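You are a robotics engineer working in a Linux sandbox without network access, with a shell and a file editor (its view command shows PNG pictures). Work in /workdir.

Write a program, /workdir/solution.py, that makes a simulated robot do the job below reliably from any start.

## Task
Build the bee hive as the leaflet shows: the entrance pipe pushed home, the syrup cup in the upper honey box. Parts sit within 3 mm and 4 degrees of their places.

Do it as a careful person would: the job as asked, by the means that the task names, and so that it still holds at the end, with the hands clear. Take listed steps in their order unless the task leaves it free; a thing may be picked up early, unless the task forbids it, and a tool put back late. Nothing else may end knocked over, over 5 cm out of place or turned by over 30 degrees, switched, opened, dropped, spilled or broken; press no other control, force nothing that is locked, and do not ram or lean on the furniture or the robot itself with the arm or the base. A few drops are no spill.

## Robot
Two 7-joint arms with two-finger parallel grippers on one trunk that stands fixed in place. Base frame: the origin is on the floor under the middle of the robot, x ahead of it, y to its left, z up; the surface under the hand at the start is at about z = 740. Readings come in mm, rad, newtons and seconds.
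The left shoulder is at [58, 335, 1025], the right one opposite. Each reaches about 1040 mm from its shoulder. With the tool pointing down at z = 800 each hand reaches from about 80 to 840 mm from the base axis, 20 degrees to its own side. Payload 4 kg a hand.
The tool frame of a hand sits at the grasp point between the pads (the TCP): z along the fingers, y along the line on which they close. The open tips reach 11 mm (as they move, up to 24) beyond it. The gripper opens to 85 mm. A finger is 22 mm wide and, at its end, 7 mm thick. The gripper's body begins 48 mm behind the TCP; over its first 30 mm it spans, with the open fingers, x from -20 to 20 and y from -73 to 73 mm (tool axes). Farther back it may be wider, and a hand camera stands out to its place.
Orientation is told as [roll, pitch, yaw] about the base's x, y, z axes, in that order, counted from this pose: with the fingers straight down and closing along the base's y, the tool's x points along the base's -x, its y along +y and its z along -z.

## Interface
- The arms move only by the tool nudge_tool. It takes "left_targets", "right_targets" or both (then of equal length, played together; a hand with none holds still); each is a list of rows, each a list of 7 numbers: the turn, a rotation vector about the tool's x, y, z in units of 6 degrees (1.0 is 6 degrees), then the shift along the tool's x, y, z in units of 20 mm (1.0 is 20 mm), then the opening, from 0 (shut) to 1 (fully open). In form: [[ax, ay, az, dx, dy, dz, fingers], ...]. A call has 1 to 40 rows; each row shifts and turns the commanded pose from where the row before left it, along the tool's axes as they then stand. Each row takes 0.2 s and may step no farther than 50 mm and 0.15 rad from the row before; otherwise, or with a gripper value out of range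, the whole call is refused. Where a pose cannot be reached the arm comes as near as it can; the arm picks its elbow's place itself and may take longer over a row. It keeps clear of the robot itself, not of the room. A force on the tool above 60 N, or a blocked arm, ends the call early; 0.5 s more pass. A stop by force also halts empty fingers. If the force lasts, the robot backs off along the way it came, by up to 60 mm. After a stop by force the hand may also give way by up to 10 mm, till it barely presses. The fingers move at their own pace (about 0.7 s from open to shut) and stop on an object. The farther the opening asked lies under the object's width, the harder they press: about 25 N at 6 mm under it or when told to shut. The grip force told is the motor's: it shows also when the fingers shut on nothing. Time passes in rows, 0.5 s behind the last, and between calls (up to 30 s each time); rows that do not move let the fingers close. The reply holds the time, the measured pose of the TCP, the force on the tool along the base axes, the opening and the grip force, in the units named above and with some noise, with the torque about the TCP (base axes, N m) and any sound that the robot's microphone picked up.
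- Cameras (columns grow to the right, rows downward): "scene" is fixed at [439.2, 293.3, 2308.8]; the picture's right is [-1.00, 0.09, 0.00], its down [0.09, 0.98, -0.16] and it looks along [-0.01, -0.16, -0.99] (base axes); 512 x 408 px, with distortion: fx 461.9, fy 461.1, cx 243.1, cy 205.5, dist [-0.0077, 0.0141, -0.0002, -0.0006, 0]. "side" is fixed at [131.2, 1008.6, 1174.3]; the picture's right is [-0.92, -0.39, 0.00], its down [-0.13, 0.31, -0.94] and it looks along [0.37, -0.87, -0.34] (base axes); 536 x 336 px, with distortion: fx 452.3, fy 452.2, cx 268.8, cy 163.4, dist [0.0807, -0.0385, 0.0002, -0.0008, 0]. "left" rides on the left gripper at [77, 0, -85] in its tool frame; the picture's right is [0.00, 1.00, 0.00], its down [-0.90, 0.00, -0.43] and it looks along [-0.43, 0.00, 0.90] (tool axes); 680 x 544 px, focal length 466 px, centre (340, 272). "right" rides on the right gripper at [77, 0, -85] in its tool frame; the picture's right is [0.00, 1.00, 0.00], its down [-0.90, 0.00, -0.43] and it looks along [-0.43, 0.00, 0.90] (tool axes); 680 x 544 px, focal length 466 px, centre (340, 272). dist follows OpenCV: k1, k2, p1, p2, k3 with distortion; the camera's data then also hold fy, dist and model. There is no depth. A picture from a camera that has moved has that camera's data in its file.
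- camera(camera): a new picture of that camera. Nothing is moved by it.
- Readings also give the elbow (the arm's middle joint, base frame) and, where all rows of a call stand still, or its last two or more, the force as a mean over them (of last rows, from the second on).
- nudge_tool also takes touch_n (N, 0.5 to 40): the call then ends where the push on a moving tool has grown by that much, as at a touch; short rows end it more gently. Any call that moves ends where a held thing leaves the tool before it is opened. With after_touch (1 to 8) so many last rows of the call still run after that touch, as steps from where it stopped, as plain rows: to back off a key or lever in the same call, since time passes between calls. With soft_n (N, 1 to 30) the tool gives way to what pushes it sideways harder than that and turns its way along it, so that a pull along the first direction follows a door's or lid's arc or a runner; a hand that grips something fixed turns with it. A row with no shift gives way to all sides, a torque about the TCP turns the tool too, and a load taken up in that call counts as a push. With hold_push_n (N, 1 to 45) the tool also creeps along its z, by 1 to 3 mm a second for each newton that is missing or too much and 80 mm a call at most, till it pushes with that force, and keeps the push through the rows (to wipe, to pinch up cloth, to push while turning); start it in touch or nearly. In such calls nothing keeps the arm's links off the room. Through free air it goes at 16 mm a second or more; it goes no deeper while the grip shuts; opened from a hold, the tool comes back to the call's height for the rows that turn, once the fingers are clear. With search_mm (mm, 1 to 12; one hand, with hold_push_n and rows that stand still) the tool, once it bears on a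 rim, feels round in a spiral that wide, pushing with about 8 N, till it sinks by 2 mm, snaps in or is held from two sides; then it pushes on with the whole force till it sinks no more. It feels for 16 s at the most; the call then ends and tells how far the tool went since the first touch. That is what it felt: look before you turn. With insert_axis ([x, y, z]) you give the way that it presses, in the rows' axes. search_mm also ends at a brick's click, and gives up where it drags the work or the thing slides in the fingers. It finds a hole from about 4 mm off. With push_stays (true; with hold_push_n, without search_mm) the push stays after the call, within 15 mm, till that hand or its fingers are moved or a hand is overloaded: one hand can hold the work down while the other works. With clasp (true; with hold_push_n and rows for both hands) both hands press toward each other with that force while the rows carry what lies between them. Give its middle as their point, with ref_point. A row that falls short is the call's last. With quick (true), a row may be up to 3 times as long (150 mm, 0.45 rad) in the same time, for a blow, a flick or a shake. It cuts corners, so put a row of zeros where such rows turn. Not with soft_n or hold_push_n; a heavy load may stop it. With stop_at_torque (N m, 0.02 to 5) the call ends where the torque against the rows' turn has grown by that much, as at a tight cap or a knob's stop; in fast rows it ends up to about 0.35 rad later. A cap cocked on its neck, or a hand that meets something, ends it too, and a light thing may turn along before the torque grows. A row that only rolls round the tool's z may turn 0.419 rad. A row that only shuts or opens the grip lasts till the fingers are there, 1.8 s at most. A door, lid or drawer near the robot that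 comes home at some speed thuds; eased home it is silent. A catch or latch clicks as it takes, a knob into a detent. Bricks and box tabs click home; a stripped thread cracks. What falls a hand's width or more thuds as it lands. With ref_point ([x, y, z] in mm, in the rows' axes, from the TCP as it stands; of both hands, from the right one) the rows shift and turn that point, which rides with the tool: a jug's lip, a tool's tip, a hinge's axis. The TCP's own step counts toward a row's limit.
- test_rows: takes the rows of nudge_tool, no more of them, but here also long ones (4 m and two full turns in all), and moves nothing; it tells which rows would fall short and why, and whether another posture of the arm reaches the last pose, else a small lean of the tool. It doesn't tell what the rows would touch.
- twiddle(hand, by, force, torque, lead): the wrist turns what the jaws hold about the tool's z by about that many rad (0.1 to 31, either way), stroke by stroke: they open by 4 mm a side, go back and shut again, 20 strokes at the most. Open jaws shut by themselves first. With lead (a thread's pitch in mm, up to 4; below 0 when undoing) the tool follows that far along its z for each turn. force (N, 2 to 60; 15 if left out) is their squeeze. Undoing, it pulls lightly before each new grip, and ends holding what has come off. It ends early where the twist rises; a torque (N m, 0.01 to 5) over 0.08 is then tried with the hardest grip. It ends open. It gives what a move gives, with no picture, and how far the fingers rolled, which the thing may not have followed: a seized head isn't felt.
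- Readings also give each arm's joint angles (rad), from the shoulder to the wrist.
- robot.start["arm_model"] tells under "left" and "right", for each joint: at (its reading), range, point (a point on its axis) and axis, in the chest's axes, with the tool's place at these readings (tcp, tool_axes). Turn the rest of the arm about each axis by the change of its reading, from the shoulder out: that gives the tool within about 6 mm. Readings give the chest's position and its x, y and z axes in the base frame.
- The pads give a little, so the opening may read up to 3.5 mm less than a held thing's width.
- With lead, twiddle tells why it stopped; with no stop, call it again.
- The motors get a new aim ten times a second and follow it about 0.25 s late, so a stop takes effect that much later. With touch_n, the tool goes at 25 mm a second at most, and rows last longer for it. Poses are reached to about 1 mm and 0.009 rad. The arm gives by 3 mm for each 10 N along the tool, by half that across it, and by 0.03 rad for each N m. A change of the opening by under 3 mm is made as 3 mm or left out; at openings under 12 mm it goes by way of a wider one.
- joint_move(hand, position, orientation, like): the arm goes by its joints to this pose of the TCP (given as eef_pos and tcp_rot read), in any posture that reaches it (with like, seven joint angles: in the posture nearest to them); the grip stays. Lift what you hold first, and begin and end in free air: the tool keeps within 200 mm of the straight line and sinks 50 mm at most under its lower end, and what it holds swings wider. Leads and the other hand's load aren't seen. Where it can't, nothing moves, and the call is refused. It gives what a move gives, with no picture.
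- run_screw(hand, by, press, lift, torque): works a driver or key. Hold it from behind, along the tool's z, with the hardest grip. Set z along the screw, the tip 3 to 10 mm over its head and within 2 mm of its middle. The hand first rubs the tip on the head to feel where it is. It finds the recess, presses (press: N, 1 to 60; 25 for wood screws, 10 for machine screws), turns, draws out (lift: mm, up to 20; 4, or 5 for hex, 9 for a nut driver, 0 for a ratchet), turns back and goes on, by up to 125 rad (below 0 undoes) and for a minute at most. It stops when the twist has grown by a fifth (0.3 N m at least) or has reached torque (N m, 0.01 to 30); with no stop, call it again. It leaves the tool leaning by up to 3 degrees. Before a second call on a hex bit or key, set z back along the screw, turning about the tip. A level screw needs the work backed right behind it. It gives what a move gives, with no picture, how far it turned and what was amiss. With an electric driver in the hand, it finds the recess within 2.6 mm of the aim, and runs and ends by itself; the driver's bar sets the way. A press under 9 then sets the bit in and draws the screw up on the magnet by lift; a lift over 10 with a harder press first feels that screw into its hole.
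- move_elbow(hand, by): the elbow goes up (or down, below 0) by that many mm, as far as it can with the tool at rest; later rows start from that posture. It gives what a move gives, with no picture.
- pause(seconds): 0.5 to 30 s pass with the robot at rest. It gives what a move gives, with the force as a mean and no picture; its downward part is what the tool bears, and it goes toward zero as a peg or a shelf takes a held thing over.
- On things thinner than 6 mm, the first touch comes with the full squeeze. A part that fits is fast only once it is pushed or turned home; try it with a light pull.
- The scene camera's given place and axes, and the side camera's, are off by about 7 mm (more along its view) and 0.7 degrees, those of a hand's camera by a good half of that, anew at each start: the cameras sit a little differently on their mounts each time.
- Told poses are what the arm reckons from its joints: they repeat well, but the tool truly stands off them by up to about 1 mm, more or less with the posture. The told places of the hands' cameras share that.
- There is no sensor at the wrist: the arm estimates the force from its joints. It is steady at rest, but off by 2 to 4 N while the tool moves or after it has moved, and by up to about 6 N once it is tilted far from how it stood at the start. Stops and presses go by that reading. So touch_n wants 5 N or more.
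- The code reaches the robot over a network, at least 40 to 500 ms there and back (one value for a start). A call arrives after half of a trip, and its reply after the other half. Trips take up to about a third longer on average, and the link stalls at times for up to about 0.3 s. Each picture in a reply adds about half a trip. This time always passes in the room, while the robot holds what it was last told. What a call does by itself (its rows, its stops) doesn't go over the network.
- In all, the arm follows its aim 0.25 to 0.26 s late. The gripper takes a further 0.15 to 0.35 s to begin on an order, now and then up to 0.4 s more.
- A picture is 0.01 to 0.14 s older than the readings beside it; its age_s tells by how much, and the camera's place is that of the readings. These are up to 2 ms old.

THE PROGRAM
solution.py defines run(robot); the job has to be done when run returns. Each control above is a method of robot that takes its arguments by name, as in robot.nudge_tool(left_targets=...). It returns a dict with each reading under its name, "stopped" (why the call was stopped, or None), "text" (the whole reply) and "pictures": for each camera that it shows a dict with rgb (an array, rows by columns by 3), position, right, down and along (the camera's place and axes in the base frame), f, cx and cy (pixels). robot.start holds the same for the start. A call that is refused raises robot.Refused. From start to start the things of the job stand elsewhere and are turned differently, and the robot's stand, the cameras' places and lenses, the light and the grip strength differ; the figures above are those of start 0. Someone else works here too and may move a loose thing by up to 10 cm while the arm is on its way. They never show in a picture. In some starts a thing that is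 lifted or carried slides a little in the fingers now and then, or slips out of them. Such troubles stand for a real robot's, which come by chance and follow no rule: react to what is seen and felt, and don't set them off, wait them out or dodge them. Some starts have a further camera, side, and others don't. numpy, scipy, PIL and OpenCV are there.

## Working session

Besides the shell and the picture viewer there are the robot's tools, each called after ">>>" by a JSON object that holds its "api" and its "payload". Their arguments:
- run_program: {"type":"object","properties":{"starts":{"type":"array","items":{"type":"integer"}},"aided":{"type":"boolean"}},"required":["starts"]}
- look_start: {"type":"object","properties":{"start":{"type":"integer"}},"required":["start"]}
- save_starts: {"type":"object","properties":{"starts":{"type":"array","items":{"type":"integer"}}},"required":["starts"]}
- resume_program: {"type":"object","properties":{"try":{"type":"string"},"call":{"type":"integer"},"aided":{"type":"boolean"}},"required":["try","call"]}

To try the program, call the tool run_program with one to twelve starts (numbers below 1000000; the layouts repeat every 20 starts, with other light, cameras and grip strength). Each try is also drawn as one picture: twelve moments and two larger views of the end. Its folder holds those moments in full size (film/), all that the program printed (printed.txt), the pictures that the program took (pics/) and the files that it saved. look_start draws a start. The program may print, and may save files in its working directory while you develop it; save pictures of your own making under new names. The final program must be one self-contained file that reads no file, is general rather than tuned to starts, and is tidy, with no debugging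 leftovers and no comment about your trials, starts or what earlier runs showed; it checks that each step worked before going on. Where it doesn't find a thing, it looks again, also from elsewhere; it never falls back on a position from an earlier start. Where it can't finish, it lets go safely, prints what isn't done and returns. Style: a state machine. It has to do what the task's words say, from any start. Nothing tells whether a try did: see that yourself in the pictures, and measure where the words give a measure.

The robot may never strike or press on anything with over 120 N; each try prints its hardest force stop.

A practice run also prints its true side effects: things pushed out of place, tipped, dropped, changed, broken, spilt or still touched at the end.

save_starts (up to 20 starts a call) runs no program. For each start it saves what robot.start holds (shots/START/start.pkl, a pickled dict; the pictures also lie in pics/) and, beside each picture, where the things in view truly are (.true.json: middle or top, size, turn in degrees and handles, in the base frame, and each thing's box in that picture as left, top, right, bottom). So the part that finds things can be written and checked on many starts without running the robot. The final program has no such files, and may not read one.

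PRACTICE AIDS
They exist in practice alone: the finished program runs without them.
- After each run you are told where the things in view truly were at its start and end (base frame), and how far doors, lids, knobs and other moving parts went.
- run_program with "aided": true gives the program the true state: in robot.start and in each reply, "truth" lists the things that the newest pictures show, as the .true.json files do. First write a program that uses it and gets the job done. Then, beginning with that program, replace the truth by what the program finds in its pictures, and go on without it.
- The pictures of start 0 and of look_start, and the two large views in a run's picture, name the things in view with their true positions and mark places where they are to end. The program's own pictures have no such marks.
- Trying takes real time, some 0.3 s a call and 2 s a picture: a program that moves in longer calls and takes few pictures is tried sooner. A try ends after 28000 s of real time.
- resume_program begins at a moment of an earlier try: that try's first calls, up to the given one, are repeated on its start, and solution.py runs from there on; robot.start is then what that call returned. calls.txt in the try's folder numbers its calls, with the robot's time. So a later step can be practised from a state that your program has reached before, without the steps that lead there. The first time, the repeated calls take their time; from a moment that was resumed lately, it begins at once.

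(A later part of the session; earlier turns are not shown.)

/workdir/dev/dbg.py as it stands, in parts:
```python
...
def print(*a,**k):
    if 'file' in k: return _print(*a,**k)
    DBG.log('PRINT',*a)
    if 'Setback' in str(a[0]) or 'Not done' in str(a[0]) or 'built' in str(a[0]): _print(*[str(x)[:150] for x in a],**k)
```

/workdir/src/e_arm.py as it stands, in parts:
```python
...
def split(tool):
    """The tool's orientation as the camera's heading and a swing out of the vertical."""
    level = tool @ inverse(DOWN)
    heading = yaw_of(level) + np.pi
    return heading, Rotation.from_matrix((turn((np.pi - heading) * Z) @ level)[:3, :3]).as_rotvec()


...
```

View /workdir/runs/012_start0/film.png

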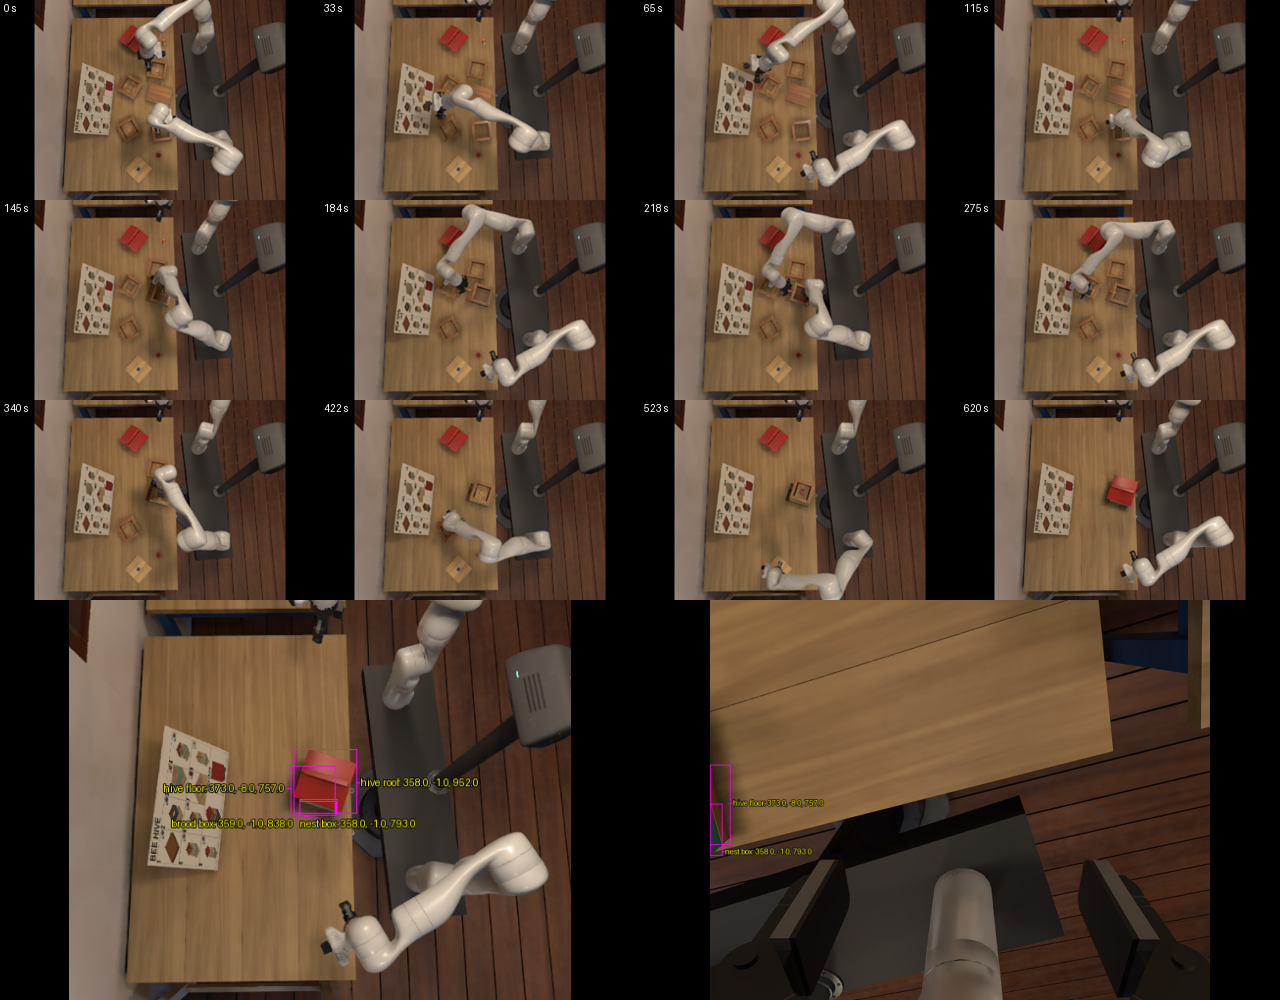

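```bash
cd /workdir; sed -n '/== verify cup/,$p' runs/012_start0/log.txt | grep -v "^ *$" | cut -c1-200 | grep -v built; echo; echo ======; sed -n '/== inspect pipe/,/== inspect brood/p' runs/012_start2/log.txt | grep -v "^ *$" | cut -c1-300
```

```text
== verify cup t=507.9 call=242 cpu=43
    pic 63 at_cup left call=245
    fit honey [-0.8 0.6 0.0 0.1 0.0 -0.1] sup 0.75 q 0.54 n 232 true-est [0.8 1.0 -0.4] yaw -0.4 tilt 0
    verify [0.2 -0.7 -0.0 0.1 -0.6 0.2] 0.8 82
    PRINT The syrup cup is in place.
== choose  t=510.8 call=245 cpu=43
    plan cover left 0.0 True [0. 0. 0.] False
== inspect cover t=510.8 call=245 cpu=43
    pic 64 at_honey left call=247
    fit honey [0.4 0.0 -0.5 0.1 -0.0 0.0] sup 0.74 q 0.51 n 322 true-est [0.6 0.6 0.2] yaw -0.4 tilt 0
    pic 65 at_cover left call=249
    fit cover [0.1 -0.3 -0.1 0.1 -0.1 0.0] sup 0.92 q 0.90 n 171 true-est [-0.1 1.1 0.1] yaw -0.5 tilt 0
    plan cover left 0.0 True [0. 0. 0.] False
== pick cover t=519.6 call=249 cpu=44
    pic 66 over_cover left call=251
    fit cover [0.0 -0.5 0.1 0.1 -0.1 0.0] sup 0.91 q 0.89 n 148 true-est [0.2 0.7 -0.1] yaw -0.5 tilt 0
    gap 21.4 F [ 1. -0.  3.] [-0.1 -0.1 -0.5 -0.2 0.1 -0.0]
    pic 67 held_cover left call=259
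    inhand cover [-0.1 -0.5 -0.3 -0.2 -0.0 -0.2] sup 0.70 n 115 true-est [0.1 0.3 -0.2] yaw 0.3 tilt 0
== bring cover t=535.2 call=259 cpu=44
    pic 68 held_cover left call=261
    inhand cover [-0.8 0.3 -0.1 0.1 0.1 -0.1] sup 0.77 n 116 true-est [0.2 0.7 -1.1] yaw -0.4 tilt 0
    fit honey [-0.0 1.9 -0.2 0.0 0.0 -0.1] sup 0.49 q 0.00 n 80 true-est [2.4 -0.2 0.4] yaw -0.3 tilt 0
== set_down cover t=542.3 call=261 cpu=44
    aligned [0.2 -0.1 17.7 -0.2 0.0 -0.3] bias [0.2 -0.4 1.0 0.1 -0.0 -0.1]
    left 0.9 F [-2.  3. 15.]
== release cover t=550.0 call=265 cpu=44
== verify cover t=554.7 call=268 cpu=44
    pic 69 at_cover left call=271
    verify [-0.2 -0.1 1.1 0.1 0.0 -0.1] 0.73 169
    PRINT The inner cover is in place.
== choose  t=558.3 call=271 cpu=44
    plan roof right 0.0 True [0. 0. 0.] False
== inspect roof t=558.3 call=271 cpu=44
    pic 70 at_cover right call=274
    fit cover [1.1 -0.5 -0.4 0.1 0.0 0.1] sup 0.85 q 0.83 n 166 true-est [-0.3 0.0 -0.3] yaw -0.4 tilt 0
    pic 71 at_roof right call=276
    fit roof [-0.0 -0.7 0.2 0.1 0.1 0.0] sup 0.79 q 0.79 n 294 true-est [-0.5 0.1 -0.2] yaw 0.1 tilt 0
    plan roof right 0.0 True [0. 0. 0.] False
== pick roof t=575.8 call=276 cpu=45
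    pic 72 over_roof right call=278
    fit roof [0.4 0.1 0.2 -0.1 -0.0 0.0] sup 0.89 q 0.88 n 253 true-est [-0.1 -0.1 -0.4] yaw 0.1 tilt 0
    gap 17.9 F [ 0. -0.  1.] [-0.2 0.5 0.0 0.1 0.1 -0.2]
    pic 73 held_roof right call=286
    inhand roof [0.0 0.3 -0.3 0.1 -0.0 -0.1] sup 0.88 n 215 true-est [0.0 0.4 -0.9] yaw 0.0 tilt 0
== bring roof t=591.4 call=286 cpu=45
    pic 74 held_roof right call=288
    inhand roof [0.3 -0.1 0.0 -0.1 -0.0 -0.1] sup 0.86 n 216 true-est [-0.3 -0.2 -1.4] yaw 0.3 tilt 0
    fit cover [0.0 0.0 0.0 0.0 0.0 0.0] sup 0.00 q 0.00 n 0 true-est [-0.3 0.0 -0.3] yaw -0.4 tilt 0
== set_down roof t=598.4 call=288 cpu=45
    aligned [-0.2 -0.6 18.0 -0.1 0.0 -0.2] bias [0.8 -0.8 3.0 0.0 -0.3 -0.0]
    left 1.1 F [-1. -1. 10.]
== release roof t=606.0 call=292 cpu=45
== verify roof t=610.9 call=295 cpu=45
    pic 75 at_roof right call=298
    verify [0.0 0.2 0.6 0.3 -0.2 0.6] 0.79 290
    PRINT The roof is in place.
== choose  t=614.2 call=298 cpu=45
== finish  t=614.2 call=298 cpu=45

======
== inspect pipe t=139.0 call=60 cpu=26
    pic 21 at_nest right call=63
    fit nest [0.2 0.5 -1.3 0.0 0.0 -0.1] sup 0.85 q 0.71 n 266 true-est [-0.5 -0.0 1.5] yaw 0.3 tilt 0
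    pic 22 at_pipe right call=65
    fit pipe [1.0 3.7 0.0 0.0 0.0 -0.9] sup 0.82 q 0.81 n 115 true-est [0.7 0.7 0.1] yaw 0.2 tilt 0
    plan pipe right 0.48 True [  0. -10.   0.] True
== pick pipe t=156.3 call=65 cpu=27
    pic 23 over_pipe right call=67
    fit pipe [0.1 -0.0 -0.1 0.0 -0.0 0.0] sup 0.82 q 0.79 n 96 true-est [0.7 0.7 0.1] yaw 0.2 tilt 0
    gap 24.1 F [0. 2. 1.] [-0.2 -0.3 -0.1 0.1 -0.2 -0.0]
    pic 24 held_pipe right call=75
    inhand pipe [-0.2 0.6 1.2 0.6 -1.7 0.2] sup 0.77 n 76 true-est [0.6 0.6 0.4] yaw 0.5 tilt 0
== bring pipe t=169.6 call=75 cpu=27
== brace pipe t=176.9 call=76 cpu=27
    pic 25 over_nest left call=78
    fit nest [-0.4 -0.5 2.1 -0.1 -0.2 0.1] sup 0.78 q 0.66 n 240 true-est [0.0 -0.5 -0.6] yaw 0.2 tilt 0
    gap 18.1 F [-1.  0.  0.] [-0.3 -0.6 -0.4 0.1 0.0 0.2]
== push_home pipe t=191.2 call=84 cpu=27
    pic 26 held_pipe right call=85
    inhand pipe [-0.5 0.1 2.8 0.2 2.3 0.0] sup 0.81 n 75 true-est [-1.4 -0.5 -0.8] yaw -0.0 tilt 3
    fit nest [-0.1 0.6 -0.8 0.0 -0.0 0.0] sup 0.95 q 0.88 n 22 true-est [0.5 -0.5 0.2] yaw 0.2 tilt 0
    pic 27 held_pipe right call=88
    inhand pipe [-0.0 0.0 -0.6 0.1 0.2 -0.1] sup 0.78 n 75 true-est [-1.2 -0.2 0.2] yaw 0.4 tilt 1
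    fit nest [0.0 -0.2 -0.3 0.0 -0.0 0.1] sup 0.57 q 0.48 n 15 true-est [1.3 -0.3 -0.3] yaw 0.1 tilt 0
    aligned [-0.8 0.8 0.6 0.1 0.1 -0.2] bias [3.3 -1.5 0.2 0.4 0.6 -0.6]
    <29.5 -0N>    <26.5 -1N>    <23.0 1N>    <19.9 -0N>    <17.3 1N>    <14.4 0N>    <11.4 -0N>    <7.9 1N>    <5.2 -0N>    <1.5 -0N>    <-0.8 1N>    <-1.4 5N>    <-1.4 8N>    <-1.3 13N>    
== release pipe t=221.2 call=107 cpu=27
== verify pipe t=230.9 call=113 cpu=28
    pic 28 at_pipe right call=117
    fit nest [2.5 -4.4 -0.4 -0.1 0.0 -0.8] sup 0.84 q 0.71 n 224 true-est [-0.2 -0.6 0.5] yaw -0.3 tilt 0
    verify [-2.4 -5.2 -0.2 0.4 -0.2 -0.1] 0.3 87
    pic 29 at_pipe right call=119
    fit nest [0.9 0.1 -0.1 -0.1 0.0 -0.1] sup 0.83 q 0.70 n 148 true-est [-0.4 0.3 0.6] yaw -0.3 tilt 0
    verify [-2.7 -1.4 0.1 0.6 -0.4 -0.4] 0.52 88
    PRINT Setback: the entrance pipe does not sit right
== recover pipe t=244.2 call=119 cpu=28
== choose pipe t=244.2 call=119 cpu=28
    pic 30 at_pipe right call=121
    fit pipe [-0.9 -5.7 0.0 0.0 -0.0 -5.7] sup 0.57 q 0.54 n 75 true-est [0.4 -0.4 -4.4] yaw 2.5 tilt 12
    plan pipe right 0.42 True [ -0. -20.   0.] True
== inspect pipe t=246.3 call=121 cpu=28
    pic 31 at_nest right call=123
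    fit nest [-0.6 0.3 -0.6 -0.0 -0.0 0.1] sup 0.83 q 0.69 n 319 true-est [-0.6 -0.4 1.2] yaw -0.4 tilt 0
    pic 32 at_pipe right call=125
    fit pipe [-0.1 -0.4 0.0 0.0 -0.0 2.4] sup 0.69 q 0.58 n 94 true-est [0.8 -0.9 -4.4] yaw 0.1 tilt 12
    plan pipe right 0.42 True [ -0. -20.   0.] True
== pick pipe t=252.3 call=125 cpu=29
    pic 33 over_pipe right call=127
    fit pipe [0.2 -0.9 0.0 0.0 -0.0 6.5] sup 0.50 q 0.37 n 103 true-est [1.9 -2.0 -4.4] yaw -6.4 tilt 12
    PRINT Setback: the entrance pipe is not where it was
== recover pipe t=255.4 call=127 cpu=29
== choose pipe t=255.4 call=127 cpu=29
    pic 34 at_pipe right call=129
    fit pipe [-0.0 -0.2 0.0 0.0 -0.0 -0.0] sup 0.63 q 0.52 n 105 true-est [1.0 -0.9 -4.5] yaw 0.1 tilt 12
    plan pipe left 0.43 True [ -0. -20.   0.] True
== inspect pipe t=258.4 call=129 cpu=29
    pic 35 at_nest left call=132
    fit nest [0.2 -0.4 1.0 -0.0 -0.0 0.0] sup 0.83 q 0.69 n 370 true-est [-0.3 -0.2 0.2] yaw -0.4 tilt 0
    pic 36 at_pipe left call=134
    fit pipe [-0.6 0.3 0.0 0.0 -0.0 -0.8] sup 0.63 q 0.49 n 96 true-est [0.8 -1.4 -4.5] yaw 0.9 tilt 12
    plan pipe left 0.43 True [ -0. -20.   0.] True
== pick pipe t=273.8 call=134 cpu=30
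    pic 37 over_pipe left call=136
    fit pipe [1.6 0.1 -0.0 0.0 -0.0 8.0] sup 0.51 q 0.37 n 84 true-est [0.9 -1.5 -4.4] yaw -7.1 tilt 12
    PRINT Setback: the entrance pipe is not where it was
== recover pipe t=277.1 call=136 cpu=30
== choose pipe t=277.1 call=136 cpu=30
    pic 38 at_pipe right call=139
    fit pipe [0.8 -0.3 0.0 0.0 0.0 -0.8] sup 0.72 q 0.69 n 88 true-est [1.1 -0.4 -4.5] yaw 1.7 tilt 12
    plan pipe left 0.48 True [  0. -10.   0.] True
== inspect pipe t=288.7 call=139 cpu=30
    pic 39 at_nest left call=142
    fit nest [-0.1 0.1 -0.2 -0.0 -0.0 0.0] sup 0.82 q 0.69 n 370 true-est [-0.3 -0.3 0.4] yaw -0.4 tilt 0
    pic 40 at_pipe left call=144
    fit pipe [-1.1 0.2 0.0 0.0 -0.0 0.4] sup 0.67 q 0.57 n 94 true-est [1.0 -1.5 -4.6] yaw 1.2 tilt 12
    plan pipe left 0.48 True [  0. -10.   0.] True
== pick pipe t=302.1 call=144 cpu=31
    pic 41 over_pipe left call=146
    fit pipe [1.9 -0.1 -0.1 0.0 0.0 8.2] sup 0.53 q 0.53 n 93 true-est [1.2 -1.5 -4.5] yaw -6.9 tilt 12
    gap 24.1 F [ 2. -2.  3.] [-0.1 -1.1 -0.9 0.2 -0.2 0.1]
== brace pipe t=312.8 call=151 cpu=31
    pic 42 over_nest right call=153
    fit nest [-1.9 -0.1 0.6 -0.1 0.2 -0.3] sup 0.80 q 0.67 n 242 true-est [-1.0 -0.1 -0.1] yaw -0.1 tilt 0
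    gap 18.1 F [-1.  1.  2.] [1.0 0.0 -0.0 0.1 -0.1 -0.0]
== push_home pipe t=327.4 call=159 cpu=31
    pic 43 held_pipe left call=160
    inhand pipe [-0.2 -0.5 0.3 0.2 -0.9 0.5] sup 0.59 n 68 true-est [0.0 -0.3 -1.1] yaw -0.3 tilt 2
    fit nest [-0.0 0.7 0.3 -0.0 -0.0 0.2] sup 0.97 q 0.81 n 33 true-est [-0.6 0.7 -0.5] yaw -0.3 tilt 0
    <0.1 4N>    <0.1 9N>    <-0.1 14N>    
== release pipe t=336.6 call=167 cpu=31
== verify pipe t=344.8 call=173 cpu=31
    pic 44 at_pipe left call=177
    fit nest [-1.7 0.2 0.0 -0.1 0.0 0.5] sup 0.84 q 0.70 n 277 true-est [-0.0 -0.2 0.2] yaw -0.2 tilt 0
    verify [-2.4 -1.5 0.5 0.3 -0.3 -1.7] 0.69 89
    PRINT The entrance pipe is in place.
    built [('hive ', [435.0, -11.0, 757.0], -82.0, 740.0), ('nest ', [453.0, -8.0, 793.0], -82.0, 762.0), ('entra', [388.0, -16.0, 785.0], -85.0, 769.0)]
== choose  t=353.2 call=177 cpu=31
    plan brood right 0.03 True [0. 0. 0.] False
== inspect brood t=353.2 call=177 cpu=31
```

```bash
cd /workdir; export OMP_NUM_THREADS=1; python3 dev/vv.py 012_start2 27 28 29 44 raw; grep -n "sound\|TEXT" runs/012_start*/log.txt | head; sed -n 84,118p runs/012_start2/calls.txt | cut -c1-200
```

```text
runs/012_start2/log.txt:252:    TEXT heard: thud
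84 189.0 s nudge_tool
85 190.0 s nudge_tool
86 191.2 s nudge_tool
87 191.3 s camera
88 193.9 s nudge_tool
89 195.5 s nudge_tool
90 195.7 s camera
91 196.8 s nudge_tool
92 198.3 s nudge_tool
93 199.7 s nudge_tool
94 201.1 s nudge_tool
95 202.6 s nudge_tool
96 204.0 s nudge_tool
97 205.4 s nudge_tool
98 206.9 s nudge_tool
99 208.1 s nudge_tool
100 209.5 s nudge_tool
101 211.0 s nudge_tool
102 212.4 s nudge_tool
103 213.8 s nudge_tool
104 214.9 s nudge_tool
105 216.3 s nudge_tool
106 217.3 s nudge_tool
107 218.8 s nudge_tool
108 219.8 s nudge_tool
109 221.2 s nudge_tool
110 222.2 s nudge_tool
111 223.7 s nudge_tool
112 225.3 s nudge_tool
113 227.1 s nudge_tool
114 229.3 s nudge_tool
115 230.9 s nudge_tool
116 236.4 s nudge_tool
117 237.5 s nudge_tool
118 239.9 s nudge_tool
```

View /tmp/m.png

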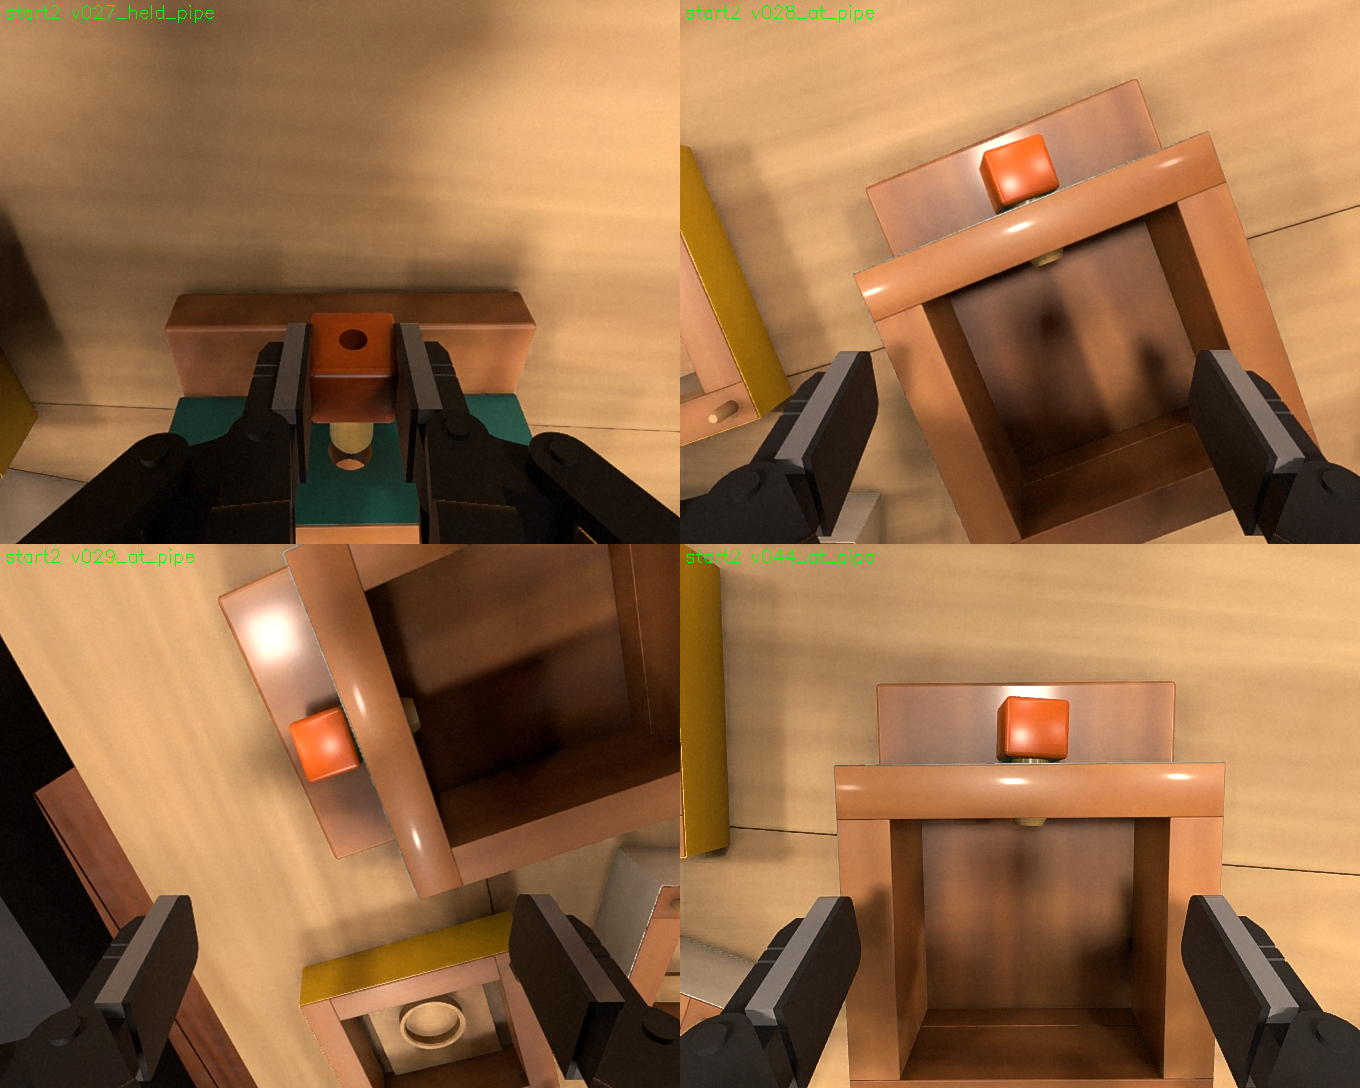

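```bash
cd /workdir; cat > solution.py <<'EOF'
import numpy as np, pickle
def run(robot):
    def show(tag):
        r=robot.camera(camera='right')
        t=[x for x in r['truth'] if x['name'] in('entrance pipe','nest box')]
        print(tag,[(x['name'][:4],x['centre'],x['yaw'],x['tilt'],x['foot_top_z']) for x in t],'R',r['right_eef_pos'],r['right_force'],r['right_finger_gap'],'L',r['left_eef_pos'],r['left_force'])
        return t
    print(show('start'))
    for g in (21,24.5,28,40):
        robot.nudge_tool(right_targets=[[0,0,0,0,0,0,g/85]]*2); show(f'open{g}')
    robot.pause(seconds=3); show('wait')
    for i in range(3):
        robot.nudge_tool(right_targets=[[0,0,0,0,0,-0.25,40/85]]*2); show('up')
    robot.pause(seconds=10); show('wait')
EOF
```

```text
(no output)
```

>>> {"api": "resume_program", "payload": {"try": "012_start2", "call": 109, "aided": true}}

```text
start 2: the program crashed; ended at 221 s after 1 calls; force stops 0; side effects: hive nest is still touched; hive entrance is still touched; picture: runs/013_start2/film.png
truly, at the start (base frame, mm): hive floor middle [431.0, -11.0, 757.0], turned -81.0 degrees; nest box middle [401.0, 165.0, 771.0], turned -173.0 degrees; brood box middle [556.0, -206.0, 766.0], turned -14.0 degrees; honey box middle [389.0, -228.0, 762.0], turned -84.0 degrees; honey box middle [579.0, 221.0, 762.0], turned -170.0 degrees; syrup cup middle [283.0, 194.0, 752.0], turned 29.0 degrees; inner cover middle [539.0, 396.0, 750.0], turned -153.0 degrees; hive roof middle [547.0, -446.0, 772.0], turned 90.0 degrees; entrance pipe middle [373.0, -372.0, 752.0], turned 72.0 degrees; hive leaflet middle [804.0, 7.0, 873.0], turned -92.0 degrees
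truly, at the end (base frame, mm): hive floor middle [436.0, -11.0, 757.0], turned -81.0 degrees; nest box middle [452.0, -8.0, 794.0], turned -81.0 degrees; brood box middle [556.0, -206.0, 766.0], turned -14.0 degrees; honey box middle [389.0, -228.0, 762.0], turned -84.0 degrees; honey box middle [579.0, 221.0, 762.0], turned -170.0 degrees; syrup cup middle [283.0, 194.0, 752.0], turned 29.0 degrees; inner cover middle [539.0, 396.0, 750.0], turned -153.0 degrees; hive roof middle [547.0, -446.0, 772.0], turned 90.0 degrees; entrance pipe middle [389.0, -18.0, 786.0], turned -81.0 degrees; hive leaflet middle [804.0, 7.0, 873.0], turned -92.0 degrees
Traceback (most recent call last):
  File "solution.py", line 8, in run
    print(show('start'))
          ~~~~^^^^^^^^^
  File "solution.py", line 6, in show
    print(tag,[(x['name'][:4],x['centre'],x['yaw'],x['tilt'],x['foot_top_z']) for x in t],'R',r['right_eef_pos'],r['right_force'],r['right_finger_gap'],'L',r['left_eef_pos'],r['left_force'])
                                                                                              ~^^^^^^^^^^^^^^^^^
KeyError: 'right_eef_pos'
```

```bash
cd /workdir; cat > solution.py <<'EOF'
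import numpy as np, pickle
def run(robot):
    R=dict(robot.start)
    def show(tag,r=None):
        if r: R.update(r)
        r=robot.camera(camera='right')
        t=[x for x in r['truth'] if x['name'] in('entrance pipe','nest box')]
        print(tag,[(x['name'][:4],x['centre'],x['yaw'],x['tilt'],x['foot_top_z']) for x in t],'R',R.get('right_eef_pos'),R.get('right_force'),R.get('right_finger_gap'),'L',R.get('left_eef_pos'),R.get('left_force'))
        return t
    print(show('start')[-1])
    for g in (21,24.5,28,40):
        show(f'open{g}',robot.nudge_tool(right_targets=[[0,0,0,0,0,0,g/85]]*2))
    show('wait',robot.pause(seconds=3))
    for i in range(3):
        show('up',robot.nudge_tool(right_targets=[[0,0,0,0,0,-0.25,40/85]]*2))
    show('wait',robot.pause(seconds=10))
EOF
```

```text
(no output)
```

>>> {"api": "resume_program", "payload": {"try": "012_start2", "call": 109, "aided": true}}

```text
start 2: the program ran to its end; ended at 246 s after 19 calls; force stops 0; side effects: hive nest is still touched; picture: runs/014_start2/film.png
truly, at the start (base frame, mm): hive floor middle [431.0, -11.0, 757.0], turned -81.0 degrees; nest box middle [401.0, 165.0, 771.0], turned -173.0 degrees; brood box middle [556.0, -206.0, 766.0], turned -14.0 degrees; honey box middle [389.0, -228.0, 762.0], turned -84.0 degrees; honey box middle [579.0, 221.0, 762.0], turned -170.0 degrees; syrup cup middle [283.0, 194.0, 752.0], turned 29.0 degrees; inner cover middle [539.0, 396.0, 750.0], turned -153.0 degrees; hive roof middle [547.0, -446.0, 772.0], turned 90.0 degrees; entrance pipe middle [373.0, -372.0, 752.0], turned 72.0 degrees; hive leaflet middle [804.0, 7.0, 873.0], turned -92.0 degrees
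truly, at the end (base frame, mm): hive floor middle [430.0, -12.0, 757.0], turned -82.0 degrees; nest box middle [447.0, -9.0, 793.0], turned -82.0 degrees; brood box middle [556.0, -206.0, 766.0], turned -14.0 degrees; honey box middle [389.0, -228.0, 762.0], turned -84.0 degrees; honey box middle [579.0, 221.0, 762.0], turned -170.0 degrees; syrup cup middle [283.0, 194.0, 752.0], turned 29.0 degrees; inner cover middle [539.0, 396.0, 750.0], turned -153.0 degrees; hive roof middle [547.0, -446.0, 772.0], turned 90.0 degrees; entrance pipe middle [382.0, -19.0, 785.0], turned -78.0 degrees; hive leaflet middle [804.0, 7.0, 873.0], turned -92.0 degrees
start [('nest', [452.0, -8.0, 794.0], -81.0, 0, [762.0, 825.0]), ('entr', [389.0, -18.0, 786.0], -81.0, 1, [774.0, 798.0])] R [370.2, -21.5, 804.9] [-9.7, -1.4, 2.2] 24.1 L [507.5, 1.6, 811.8] [11.5, 1.6, 1.4]
{'name': 'entrance pipe', 'centre': [389.0, -18.0, 786.0], 'size': [24.0, 47.0, 24.0], 'yaw': -81.0, 'tilt': 1, 'foot_top_z': [774.0, 798.0]}
open21 [('nest', [452.0, -8.0, 794.0], -81.0, 0, [762.0, 825.0]), ('entr', [389.0, -18.0, 786.0], -81.0, 1, [774.0, 798.0])] R [369.9, -21.9, 804.9] [-9.6, -1.2, -0.6] 24.1 L [507.0, 1.2, 811.8] [10.3, 2.2, 0.8]
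open24.5 [('nest', [450.0, -9.0, 794.0], -81.0, 0, [762.0, 825.0]), ('entr', [386.0, -19.0, 785.0], -79.0, 4, [772.0, 799.0])] R [371.0, -21.8, 805.2] [-6.7, -1.9, 1.2] 25.2 L [505.9, 0.5, 811.7] [9.0, 2.0, 2.5]
open28 [('nest', [450.0, -9.0, 794.0], -81.0, 0, [762.0, 825.0]), ('entr', [386.0, -19.0, 785.0], -79.0, 4, [772.0, 799.0])] R [370.8, -20.8, 805.0] [-5.7, -1.1, 0.7] 28.1 L [505.7, 0.4, 811.7] [8.2, 1.8, 1.2]
open40 [('nest', [450.0, -10.0, 794.0], -81.0, 0, [762.0, 825.0]), ('entr', [386.0, -20.0, 785.0], -78.0, 4, [772.0, 799.0])] R [370.4, -20.1, 804.8] [-5.9, 0.5, -1.1] 40.0 L [505.6, -0.1, 811.5] [8.0, 0.7, 1.9]
wait [('nest', [450.0, -10.0, 794.0], -81.0, 0, [762.0, 825.0]), ('entr', [386.0, -20.0, 785.0], -78.0, 4, [771.0, 799.0])] R [370.3, -20.3, 805.1] [-6.6, -0.2, 0.0] 40.0 L [505.4, -0.1, 811.5] [7.9, 1.5, 3.0]
up [('nest', [449.0, -9.0, 794.0], -81.0, 0, [762.0, 825.0]), ('entr', [385.0, -20.0, 785.0], -78.0, 5, [771.0, 800.0])] R [369.9, -22.1, 813.8] [-4.3, -0.2, -0.7] 40.0 L [504.8, -0.3, 811.8] [6.6, 2.0, 3.0]
up [('nest', [448.0, -9.0, 793.0], -81.0, 0, [762.0, 825.0]), ('entr', [384.0, -19.0, 785.0], -78.0, 5, [771.0, 800.0])] R [369.3, -22.7, 823.9] [-3.1, -0.6, -1.3] 40.0 L [504.1, -0.1, 811.9] [6.1, 1.1, 2.8]
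up [('nest', [448.0, -9.0, 793.0], -82.0, 0, [762.0, 825.0]), ('entr', [384.0, -19.0, 785.0], -78.0, 5, [771.0, 800.0])] R [367.8, -22.4, 834.8] [0.3, 0.6, 0.0] 40.0 L [503.3, -0.3, 811.7] [4.9, 1.1, 4.0]
wait [('nest', [447.0, -9.0, 794.0], -82.0, 0, [762.0, 825.0]), ('entr', [382.0, -19.0, 785.0], -78.0, 6, [771.0, 800.0])] R [367.9, -22.3, 834.9] [0.0, 0.4, 0.4] 40.0 L [502.2, -0.6, 811.5] [3.4, 2.0, 3.9]
```

```bash
cd /workdir; cat > dev/ex_head.py <<'EOF'
import numpy as np
from scipy.spatial.transform import Rotation as Ro
class E:
    def __init__(s,robot,op): s.r=robot; s.R=dict(robot.start); s.op=op; s.cam='right'
    def rot(s,h): return Ro.from_euler('xyz',s.R[h+'_tcp_rot']).as_matrix()@np.diag([-1,1,-1.])
    def mv(s,n=2,**k):
        a={}; o={x:k.pop(x) for x in list(k) if x not in('left','right')}
        for h,v in k.items():
            d=np.array(v[:3],float)@s.rot(h)/20/n; w=(np.array(v[3:],float)@s.rot(h)/6/n) if len(v)>3 else np.zeros(3)
            a[h+'_targets']=[[*map(float,w),*map(float,d),s.op[h]/85]]*n+[[0,0,0,0,0,0,s.op[h]/85]]
        r=s.r.nudge_tool(**a,**o); s.R.update(r)
        if r['stopped']: print('STOP',r['stopped'][:80])
        for l in r['text'].split('\n'):
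            if 'heard' in l: print(l)
    def show(s,tag,names=('entrance pipe','nest box')):
        r=s.r.camera(camera=s.cam); R=s.R
        t={x['name']:x for x in r['truth']}; out=''
        if 'entrance pipe' in t and 'nest box' in t:
            p,n=t['entrance pipe'],t['nest box']; y=np.radians(n['yaw']); d=np.array(p['centre'])-n['centre']
            out=f"out {-(d[:2]@[-np.sin(y),np.cos(y)])-63.6:.1f} side {d[:2]@[np.cos(y),np.sin(y)]:.1f} yaw {p['yaw']-n['yaw']} tilt {p['tilt']} z {p['foot_top_z']} nest {n['centre']} {n['tilt']}"
        print(tag,out,'R',R.get('right_eef_pos'),R.get('right_force'),R.get('right_finger_gap'),'L',R.get('left_eef_pos'),R.get('left_force'))
EOF
cat dev/ex_head.py - > solution.py <<'EOF'
def run(robot):
    e=E(robot,{'left':6,'right':12}); y=np.array([0.988,0.156,0]); e.show('start')
    for i in range(8):
        e.mv(right=2*y,left=-1.7*y); e.show('push')
        if e.R['right_force'][0]<-42: break
    for j in range(i+3):
        e.mv(right=-2*y,left=1.7*y); e.show('back')
        if e.R['right_force'][0]>-4: break
    e.op['right']=40; e.mv(right=[0,0,0]); e.show('open')
    e.mv(right=[0,0,30],n=4); e.show('up')
    e.op['left']=34; e.mv(left=[0,0,0]); e.show('open')
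    e.mv(left=[0,0,30],n=4); e.show('up')
    for i in range(2): robot.pause(seconds=20); e.show('wait')
EOF
```

```text
(no output)
```

>>> {"api": "resume_program", "payload": {"try": "012_start2", "call": 109, "aided": true}}

```text
start 2: the program ran to its end; ended at 295 s after 47 calls; force stops 0; side effects: none; picture: runs/015_start2/film.png
truly, at the start (base frame, mm): hive floor middle [431.0, -11.0, 757.0], turned -81.0 degrees; nest box middle [401.0, 165.0, 771.0], turned -173.0 degrees; brood box middle [556.0, -206.0, 766.0], turned -14.0 degrees; honey box middle [389.0, -228.0, 762.0], turned -84.0 degrees; honey box middle [579.0, 221.0, 762.0], turned -170.0 degrees; syrup cup middle [283.0, 194.0, 752.0], turned 29.0 degrees; inner cover middle [539.0, 396.0, 750.0], turned -153.0 degrees; hive roof middle [547.0, -446.0, 772.0], turned 90.0 degrees; entrance pipe middle [373.0, -372.0, 752.0], turned 72.0 degrees; hive leaflet middle [804.0, 7.0, 873.0], turned -92.0 degrees
truly, at the end (base frame, mm): hive floor middle [432.0, -11.0, 757.0], turned -82.0 degrees; nest box middle [448.0, -9.0, 793.0], turned -82.0 degrees; brood box middle [556.0, -206.0, 766.0], turned -14.0 degrees; honey box middle [389.0, -228.0, 762.0], turned -84.0 degrees; honey box middle [579.0, 221.0, 762.0], turned -170.0 degrees; syrup cup middle [283.0, 194.0, 752.0], turned 29.0 degrees; inner cover middle [539.0, 396.0, 750.0], turned -153.0 degrees; hive roof middle [547.0, -446.0, 772.0], turned 90.0 degrees; entrance pipe middle [385.0, -19.0, 785.0], turned -81.0 degrees; hive leaflet middle [804.0, 7.0, 873.0], turned -92.0 degrees
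0.0 tilt 2 z [773.0, 798.0] nest [452.0, -6.0, 795.0] 1 R [372.5, -19.8, 803.9] [-28.6, -4.7, 3.8] 24.1 L [506.7, 4.2, 814.8] [25.2, 6.4, 4.1]
back out -0.6 side 1.2 yaw 0.0 tilt 2 z [773.0, 798.0] nest [452.0, -6.0, 795.0] 2 R [372.5, -19.8, 803.8] [-24.8, -4.3, 1.5] 24.1 L [506.7, 3.8, 815.0] [23.6, 6.0, 2.9]
back out 0.3 side 1.0 yaw 0.0 tilt 2 z [773.0, 798.0] nest [452.0, -6.0, 795.0] 2 R [372.4, -20.0, 803.7] [-22.5, -3.5, 2.1] 24.1 L [506.6, 3.2, 815.0] [22.0, 2.9, 2.8]
back out 0.3 side 1.0 yaw 0.0 tilt 2 z [773.0, 798.0] nest [452.0, -6.0, 795.0] 1 R [372.2, -20.5, 803.8] [-19.2, -2.5, 1.4] 24.1 L [506.8, 3.3, 814.4] [18.9, 3.7, 3.1]
back out 0.3 side 1.0 yaw 0.0 tilt 2 z [773.0, 799.0] nest [452.0, -7.0, 795.0] 1 R [371.8, -20.8, 803.7] [-15.8, -1.8, -1.8] 24.1 L [506.7, 2.6, 813.7] [16.3, 3.1, 2.8]
back out -0.6 side 1.2 yaw 0.0 tilt 2 z [773.0, 799.0] nest [451.0, -7.0, 794.0] 1 R [371.4, -21.1, 803.7] [-13.1, -2.1, -0.8] 24.1 L [506.6, 2.0, 813.3] [13.9, 3.0, 3.1]
back out 0.2 side 0.0 yaw 0.0 tilt 3 z [773.0, 799.0] nest [451.0, -8.0, 794.0] 0 R [370.9, -21.2, 803.7] [-10.7, -0.9, -1.2] 24.1 L [506.4, 1.6, 812.8] [11.3, 2.1, 2.9]
back out 1.3 side 0.9 yaw 0.0 tilt 3 z [773.0, 799.0] nest [451.0, -8.0, 794.0] 0 R [370.2, -21.9, 803.9] [-7.3, -0.2, -1.8] 24.1 L [506.1, 0.9, 812.4] [8.6, 1.7, 2.7]
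back out 1.3 side 0.9 yaw 0.0 tilt 3 z [773.0, 799.0] nest [451.0, -8.0, 794.0] 0 R [369.7, -21.8, 803.7] [-3.9, -0.7, -1.0] 24.1 L [506.1, 0.6, 811.9] [6.1, 1.6, 2.5]
open out 1.2 side -0.1 yaw 0.0 tilt 4 z [772.0, 799.0] nest [450.0, -9.0, 794.0] 0 R [370.2, -20.9, 805.7] [-3.2, 1.0, -0.6] 39.6 L [505.3, -0.2, 811.7] [4.6, 0.3, 1.7]
up out 0.2 side 1.1 yaw 1.0 tilt 4 z [772.0, 799.0] nest [448.0, -9.0, 793.0] 0 R [372.0, -21.8, 835.8] [0.3, 0.4, -1.4] 39.6 L [504.0, -0.6, 811.4] [3.0, 0.7, 3.5]
open out 0.2 side 1.1 yaw 1.0 tilt 4 z [772.0, 799.0] nest [448.0, -9.0, 793.0] 0 R [371.6, -21.9, 835.6] [0.6, 0.4, -1.4] 39.6 L [501.7, -0.7, 810.3] [-1.2, -1.2, 1.4]
up out 0.2 side 1.1 yaw 1.0 tilt 4 z [772.0, 799.0] nest [448.0, -9.0, 793.0] 0 R [371.6, -21.9, 835.6] [0.4, 0.6, -1.6] 39.6 L [501.6, -1.2, 840.6] [0.7, 0.4, 0.5]
wait out 0.2 side 1.1 yaw 1.0 tilt 4 z [772.0, 799.0] nest [448.0, -9.0, 793.0] 0 R [371.6, -21.9, 835.6] [0.4, 0.6, -1.6] 39.6 L [501.6, -1.2, 840.6] [0.7, 0.4, 0.5]
wait out 0.2 side 1.1 yaw 1.0 tilt 4 z [772.0, 799.0] nest [448.0, -9.0, 793.0] 0 R [371.6, -21.9, 835.6] [0.4, 0.6, -1.6] 39.6 L [501.6, -1.2, 840.6] [0.7, 0.4, 0.5]
```

```bash
cd /workdir; for s in 3 4; do echo == $s; sed -n '/== inspect pipe/,$p' runs/012_start$s/log.txt | grep -v "^ *$" | cut -c1-330 | head -62 | grep -v "pic \|plan \|== rec\|== cho\|== insp\|== bring\|== brace"; done
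cat dev/ex_head.py - > solution.py <<'EOF'
def run(robot):
    e=E(robot,{'left':6,'right':12}); y=np.array([0.988,0.156,0])
    e.op['right']=40; e.mv(right=[0,0,0],n=1); e.show('open')
    e.mv(right=[0,0,30],n=4); e.show('up')
    e.mv(left=[3,0.5,3],n=1); e.show('relax')
    e.op['left']=34; e.mv(left=[0,0,0],n=1); e.show('open')
    e.mv(left=[0,0,30],n=4); e.show('up')
EOF
```

```text
== 3
    fit pipe [-0.1 -0.8 0.0 0.0 0.0 0.0] sup 0.80 q 0.79 n 115 true-est [-0.3 -0.8 0.5] yaw -0.3 tilt 0
== pick pipe t=148.9 call=63 cpu=43
    fit pipe [-0.4 -0.2 0.2 0.0 -0.0 0.1] sup 0.77 q 0.74 n 80 true-est [-0.3 -1.2 0.3] yaw -0.4 tilt 0
    gap 24.0 F [-0.  0. -2.] [-0.3 -0.1 -0.4 -0.2 -0.0 0.0]
    inhand pipe [1.2 -0.1 -0.9 -0.4 -3.7 0.2] sup 0.42 n 106 true-est [-0.2 -0.5 -0.1] yaw -0.0 tilt 0
    PRINT Setback: the entrance pipe does not hang in the hand as it should
== put_aside pipe t=170.8 call=73 cpu=43
    inhand pipe [0.2 1.1 -0.2 -0.3 0.0 0.1] sup 0.67 n 63 true-est [-0.2 -2.2 -0.7] yaw 0.1 tilt 0
== set_down pipe t=173.2 call=75 cpu=43
    aligned [-0.5 0.2 9.5 0.3 0.1 0.4] bias [0.7 -1.6 -1.6 0.2 -0.1 0.3]
    STOP right stopped in row 5 (right hand): the force on the tool changed by as much as was asked; the commanded pose now lies on the row's line, as far along as the tool go
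    left 0.6 F [ 0.  1. -2.]
== release pipe t=179.7 call=79 cpu=43
    fit pipe [0.9 0.3 -0.0 0.0 0.0 0.3] sup 0.81 q 0.79 n 111 true-est [0.4 -1.2 0.5] yaw -0.2 tilt 0
    fit nest [0.7 1.3 -0.6 -0.1 -0.0 -0.0] sup 0.78 q 0.65 n 379 true-est [0.9 1.0 1.2] yaw -0.4 tilt 0
    fit pipe [0.3 0.2 -0.0 0.0 0.0 -0.3] sup 0.81 q 0.80 n 108 true-est [0.5 -0.8 0.5] yaw 0.1 tilt 0
== pick pipe t=195.0 call=89 cpu=44
    fit pipe [-0.7 -0.3 0.1 0.0 0.0 -0.3] sup 0.83 q 0.82 n 98 true-est [0.3 -1.4 0.4] yaw 0.4 tilt 0
    gap 24.0 F [-0.  2. -0.] [0.3 -0.3 -0.2 0.0 -0.3 -0.1]
    inhand pipe [-2.8 0.8 4.1 -0.1 -0.2 0.2] sup 0.67 n 79 true-est [-2.0 0.7 4.3] yaw 0.6 tilt 0
    PRINT Setback: the left hand falls short of its place
== put_aside pipe t=218.5 call=102 cpu=44
    inhand pipe [2.0 0.0 -2.8 0.4 0.8 -0.0] sup 0.80 n 75 true-est [-0.3 -1.3 -0.6] yaw 0.1 tilt 3
== set_down pipe t=224.3 call=104 cpu=45
    aligned [-0.4 -0.4 10.2 -0.3 -0.1 0.3] bias [-1.2 0.1 -0.7 -0.2 -0.5 -0.0]
    STOP right stopped in row 5 (right hand): the force on the tool changed by as much as was asked; the commanded pose now lies on the row's line, as far along as the tool go
    left -0.1 F [1. 2. 0.]
== release pipe t=230.7 call=108 cpu=45
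    fit pipe [-0.1 -0.3 0.0 0.0 0.0 0.5] sup 0.82 q 0.81 n 108 true-est [0.4 -0.8 0.5] yaw -0.8 tilt 0
    fit nest [-0.9 -1.1 0.5 -0.1 0.1 -0.0] sup 0.78 q 0.65 n 379 true-est [-0.4 1.0 0.7] yaw -0.3 tilt 0
    fit pipe [-0.6 1.5 -0.1 0.0 -0.0 -0.1] sup 0.82 q 0.81 n 122 true-est [-1.2 -0.1 0.6] yaw -0.7 tilt 0
== pick pipe t=257.9 call=120 cpu=46
== 4
    fit nest [-0.1 0.5 -0.3 -0.0 -0.0 0.0] sup 0.82 q 0.69 n 348 true-est [-0.7 0.4 -0.1] yaw -0.1 tilt 0
    fit pipe [4.7 -2.7 0.0 0.0 0.0 -0.7] sup 0.81 q 0.80 n 115 true-est [-1.0 0.6 -0.4] yaw 0.4 tilt 0
== pick pipe t=171.9 call=76 cpu=28
    fit pipe [0.0 0.0 -0.1 0.0 0.0 -0.1] sup 0.81 q 0.80 n 98 true-est [-1.0 0.5 -0.3] yaw 0.4 tilt 0
    gap 23.9 F [ 1. -2.  0.] [-0.5 -0.2 0.4 0.0 0.2 0.4]
    inhand pipe [-1.7 0.2 3.1 0.1 -0.7 0.4] sup 0.72 n 81 true-est [0.7 0.8 2.1] yaw -0.2 tilt 0
    fit nest [-0.5 -1.0 1.1 0.0 -0.0 -0.1] sup 0.74 q 0.62 n 203 true-est [0.3 -0.3 -1.2] yaw -0.1 tilt 0
    gap 18.1 F [-0. -2. -1.] [1.0 -0.0 -0.0 -0.0 -0.1 0.1]
== push_home pipe t=208.1 call=95 cpu=28
    inhand pipe [0.9 0.4 -1.7 0.4 -0.3 0.3] sup 0.81 n 77 true-est [-0.8 0.1 1.0] yaw 0.4 tilt 1
    fit nest [0.6 0.4 -1.1 0.1 0.0 0.1] sup 0.92 q 0.77 n 21 true-est [0.0 0.3 -0.2] yaw -0.1 tilt 0
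    inhand pipe [0.7 -0.1 -1.0 0.0 0.3 0.3] sup 0.84 n 77 true-est [-0.4 -0.2 -0.4] yaw 0.2 tilt 1
    fit nest [0.4 -0.9 -0.2 0.0 0.0 0.1] sup 0.66 q 0.55 n 12 true-est [1.2 -0.1 -1.0] yaw -0.2 tilt 0
    aligned [0.1 0.2 -0.1 -0.3 -0.0 0.2] bias [1.7 -0.2 -0.5 -0.1 -0.1 -0.2]
    <29.5 -0N>    <26.6 2N>    <23.7 -2N>    <20.9 -2N>    <17.8 0N>    <14.5 -1N>    <11.8 -1N>    <8.7 -1N>    <5.5 -0N>    <2.8 1N>    <-0.2 1N>    <-0.3 4N>    <-0.2 8N>    <-0.6 11N>    
== release pipe t=239.3 call=118 cpu=28
== verify pipe t=249.5 call=124 cpu=28
    PRINT Setback: the left hand falls short of its place
    fit pipe [4.4 -3.8 -0.0 -0.0 0.0 0.4] sup 0.67 q 0.60 n 110 true-est [1.8 0.5 -4.7] yaw 1.3 tilt 12
    fit nest [3.3 -0.6 -0.3 0.0 -0.0 -0.5] sup 0.82 q 0.68 n 341 true-est [-0.9 0.0 0.1] yaw 0.3 tilt 0
    fit pipe [0.3 1.3 0.1 0.0 -0.0 2.2] sup 0.65 q 0.58 n 108 true-est [0.6 0.6 -4.7] yaw -0.8 tilt 12
== pick pipe t=274.3 call=134 cpu=29
    fit pipe [-0.3 -1.2 -0.0 0.0 0.0 -6.4] sup 0.45 q 0.22 n 103 true-est [2.0 1.5 -4.7] yaw 5.5 tilt 12
    PRINT Setback: the entrance pipe is not where it was
    fit pipe [0.5 -0.2 0.1 0.0 0.0 -1.2] sup 0.58 q 0.56 n 91 true-est [0.8 1.3 -4.8] yaw 0.4 tilt 12
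    fit nest [-0.5 -0.8 0.7 0.1 -0.0 0.0] sup 0.78 q 0.66 n 339 true-est [-0.2 -0.6 -0.6] yaw 0.3 tilt 0
    fit pipe [-0.6 -1.0 -0.0 0.0 0.0 0.4] sup 0.72 q 0.71 n 109 true-est [1.7 0.5 -4.8] yaw -0.0 tilt 12
== pick pipe t=297.6 call=143 cpu=30
    fit pipe [-0.6 0.4 0.0 0.0 0.0 -7.8] sup 0.44 q 0.39 n 84 true-est [1.5 1.7 -4.8] yaw 7.7 tilt 12
    PRINT Setback: the entrance pipe is not where it was
```

>>> {"api": "resume_program", "payload": {"try": "012_start2", "call": 109, "aided": true}}

```text
start 2: the program ran to its end; ended at 230 s after 10 calls; force stops 0; side effects: none; picture: runs/016_start2/film.png
truly, at the start (base frame, mm): hive floor middle [431.0, -11.0, 757.0], turned -81.0 degrees; nest box middle [401.0, 165.0, 771.0], turned -173.0 degrees; brood box middle [556.0, -206.0, 766.0], turned -14.0 degrees; honey box middle [389.0, -228.0, 762.0], turned -84.0 degrees; honey box middle [579.0, 221.0, 762.0], turned -170.0 degrees; syrup cup middle [283.0, 194.0, 752.0], turned 29.0 degrees; inner cover middle [539.0, 396.0, 750.0], turned -153.0 degrees; hive roof middle [547.0, -446.0, 772.0], turned 90.0 degrees; entrance pipe middle [373.0, -372.0, 752.0], turned 72.0 degrees; hive leaflet middle [804.0, 7.0, 873.0], turned -92.0 degrees
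truly, at the end (base frame, mm): hive floor middle [430.0, -12.0, 757.0], turned -82.0 degrees; nest box middle [447.0, -10.0, 793.0], turned -82.0 degrees; brood box middle [556.0, -206.0, 766.0], turned -14.0 degrees; honey box middle [389.0, -228.0, 762.0], turned -84.0 degrees; honey box middle [579.0, 221.0, 762.0], turned -170.0 degrees; syrup cup middle [283.0, 194.0, 752.0], turned 29.0 degrees; inner cover middle [539.0, 396.0, 750.0], turned -153.0 degrees; hive roof middle [547.0, -446.0, 772.0], turned 90.0 degrees; entrance pipe middle [383.0, -18.0, 785.0], turned -85.0 degrees; hive leaflet middle [804.0, 7.0, 873.0], turned -92.0 degrees
open out 0.3 side 1.0 yaw -1.0 tilt 4 z [771.0, 799.0] nest [450.0, -9.0, 794.0] 0 R [371.2, -20.8, 805.3] [-6.6, 1.1, -0.3] 39.6 L [505.9, -0.3, 811.8] [9.4, 0.4, 1.2]
up out 2.0 side -0.1 yaw -2.0 tilt 12 z [769.0, 801.0] nest [448.0, -9.0, 794.0] 0 R [374.2, -20.5, 835.4] [0.3, 0.1, 0.1] 39.6 L [503.2, -0.4, 811.8] [5.5, 1.2, 3.3]
relax out 1.0 side 0.0 yaw -3.0 tilt 12 z [771.0, 802.0] nest [448.0, -9.0, 795.0] 0 R [373.9, -21.1, 835.8] [0.5, -0.4, -0.6] 39.6 L [503.6, -0.8, 812.7] [1.1, -0.7, -0.6]
open out 0.9 side -1.0 yaw -3.0 tilt 12 z [769.0, 801.0] nest [447.0, -10.0, 793.0] 0 R [373.9, -21.1, 835.8] [0.3, -0.2, -0.6] 39.6 L [503.4, -0.7, 813.8] [0.2, -0.7, -0.4]
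up out 0.9 side -1.0 yaw -3.0 tilt 12 z [769.0, 801.0] nest [447.0, -10.0, 793.0] 0 R [373.9, -21.1, 835.8] [0.4, -0.6, -0.6] 39.6 L [503.3, -1.3, 843.8] [0.3, -0.8, 0.2]
```

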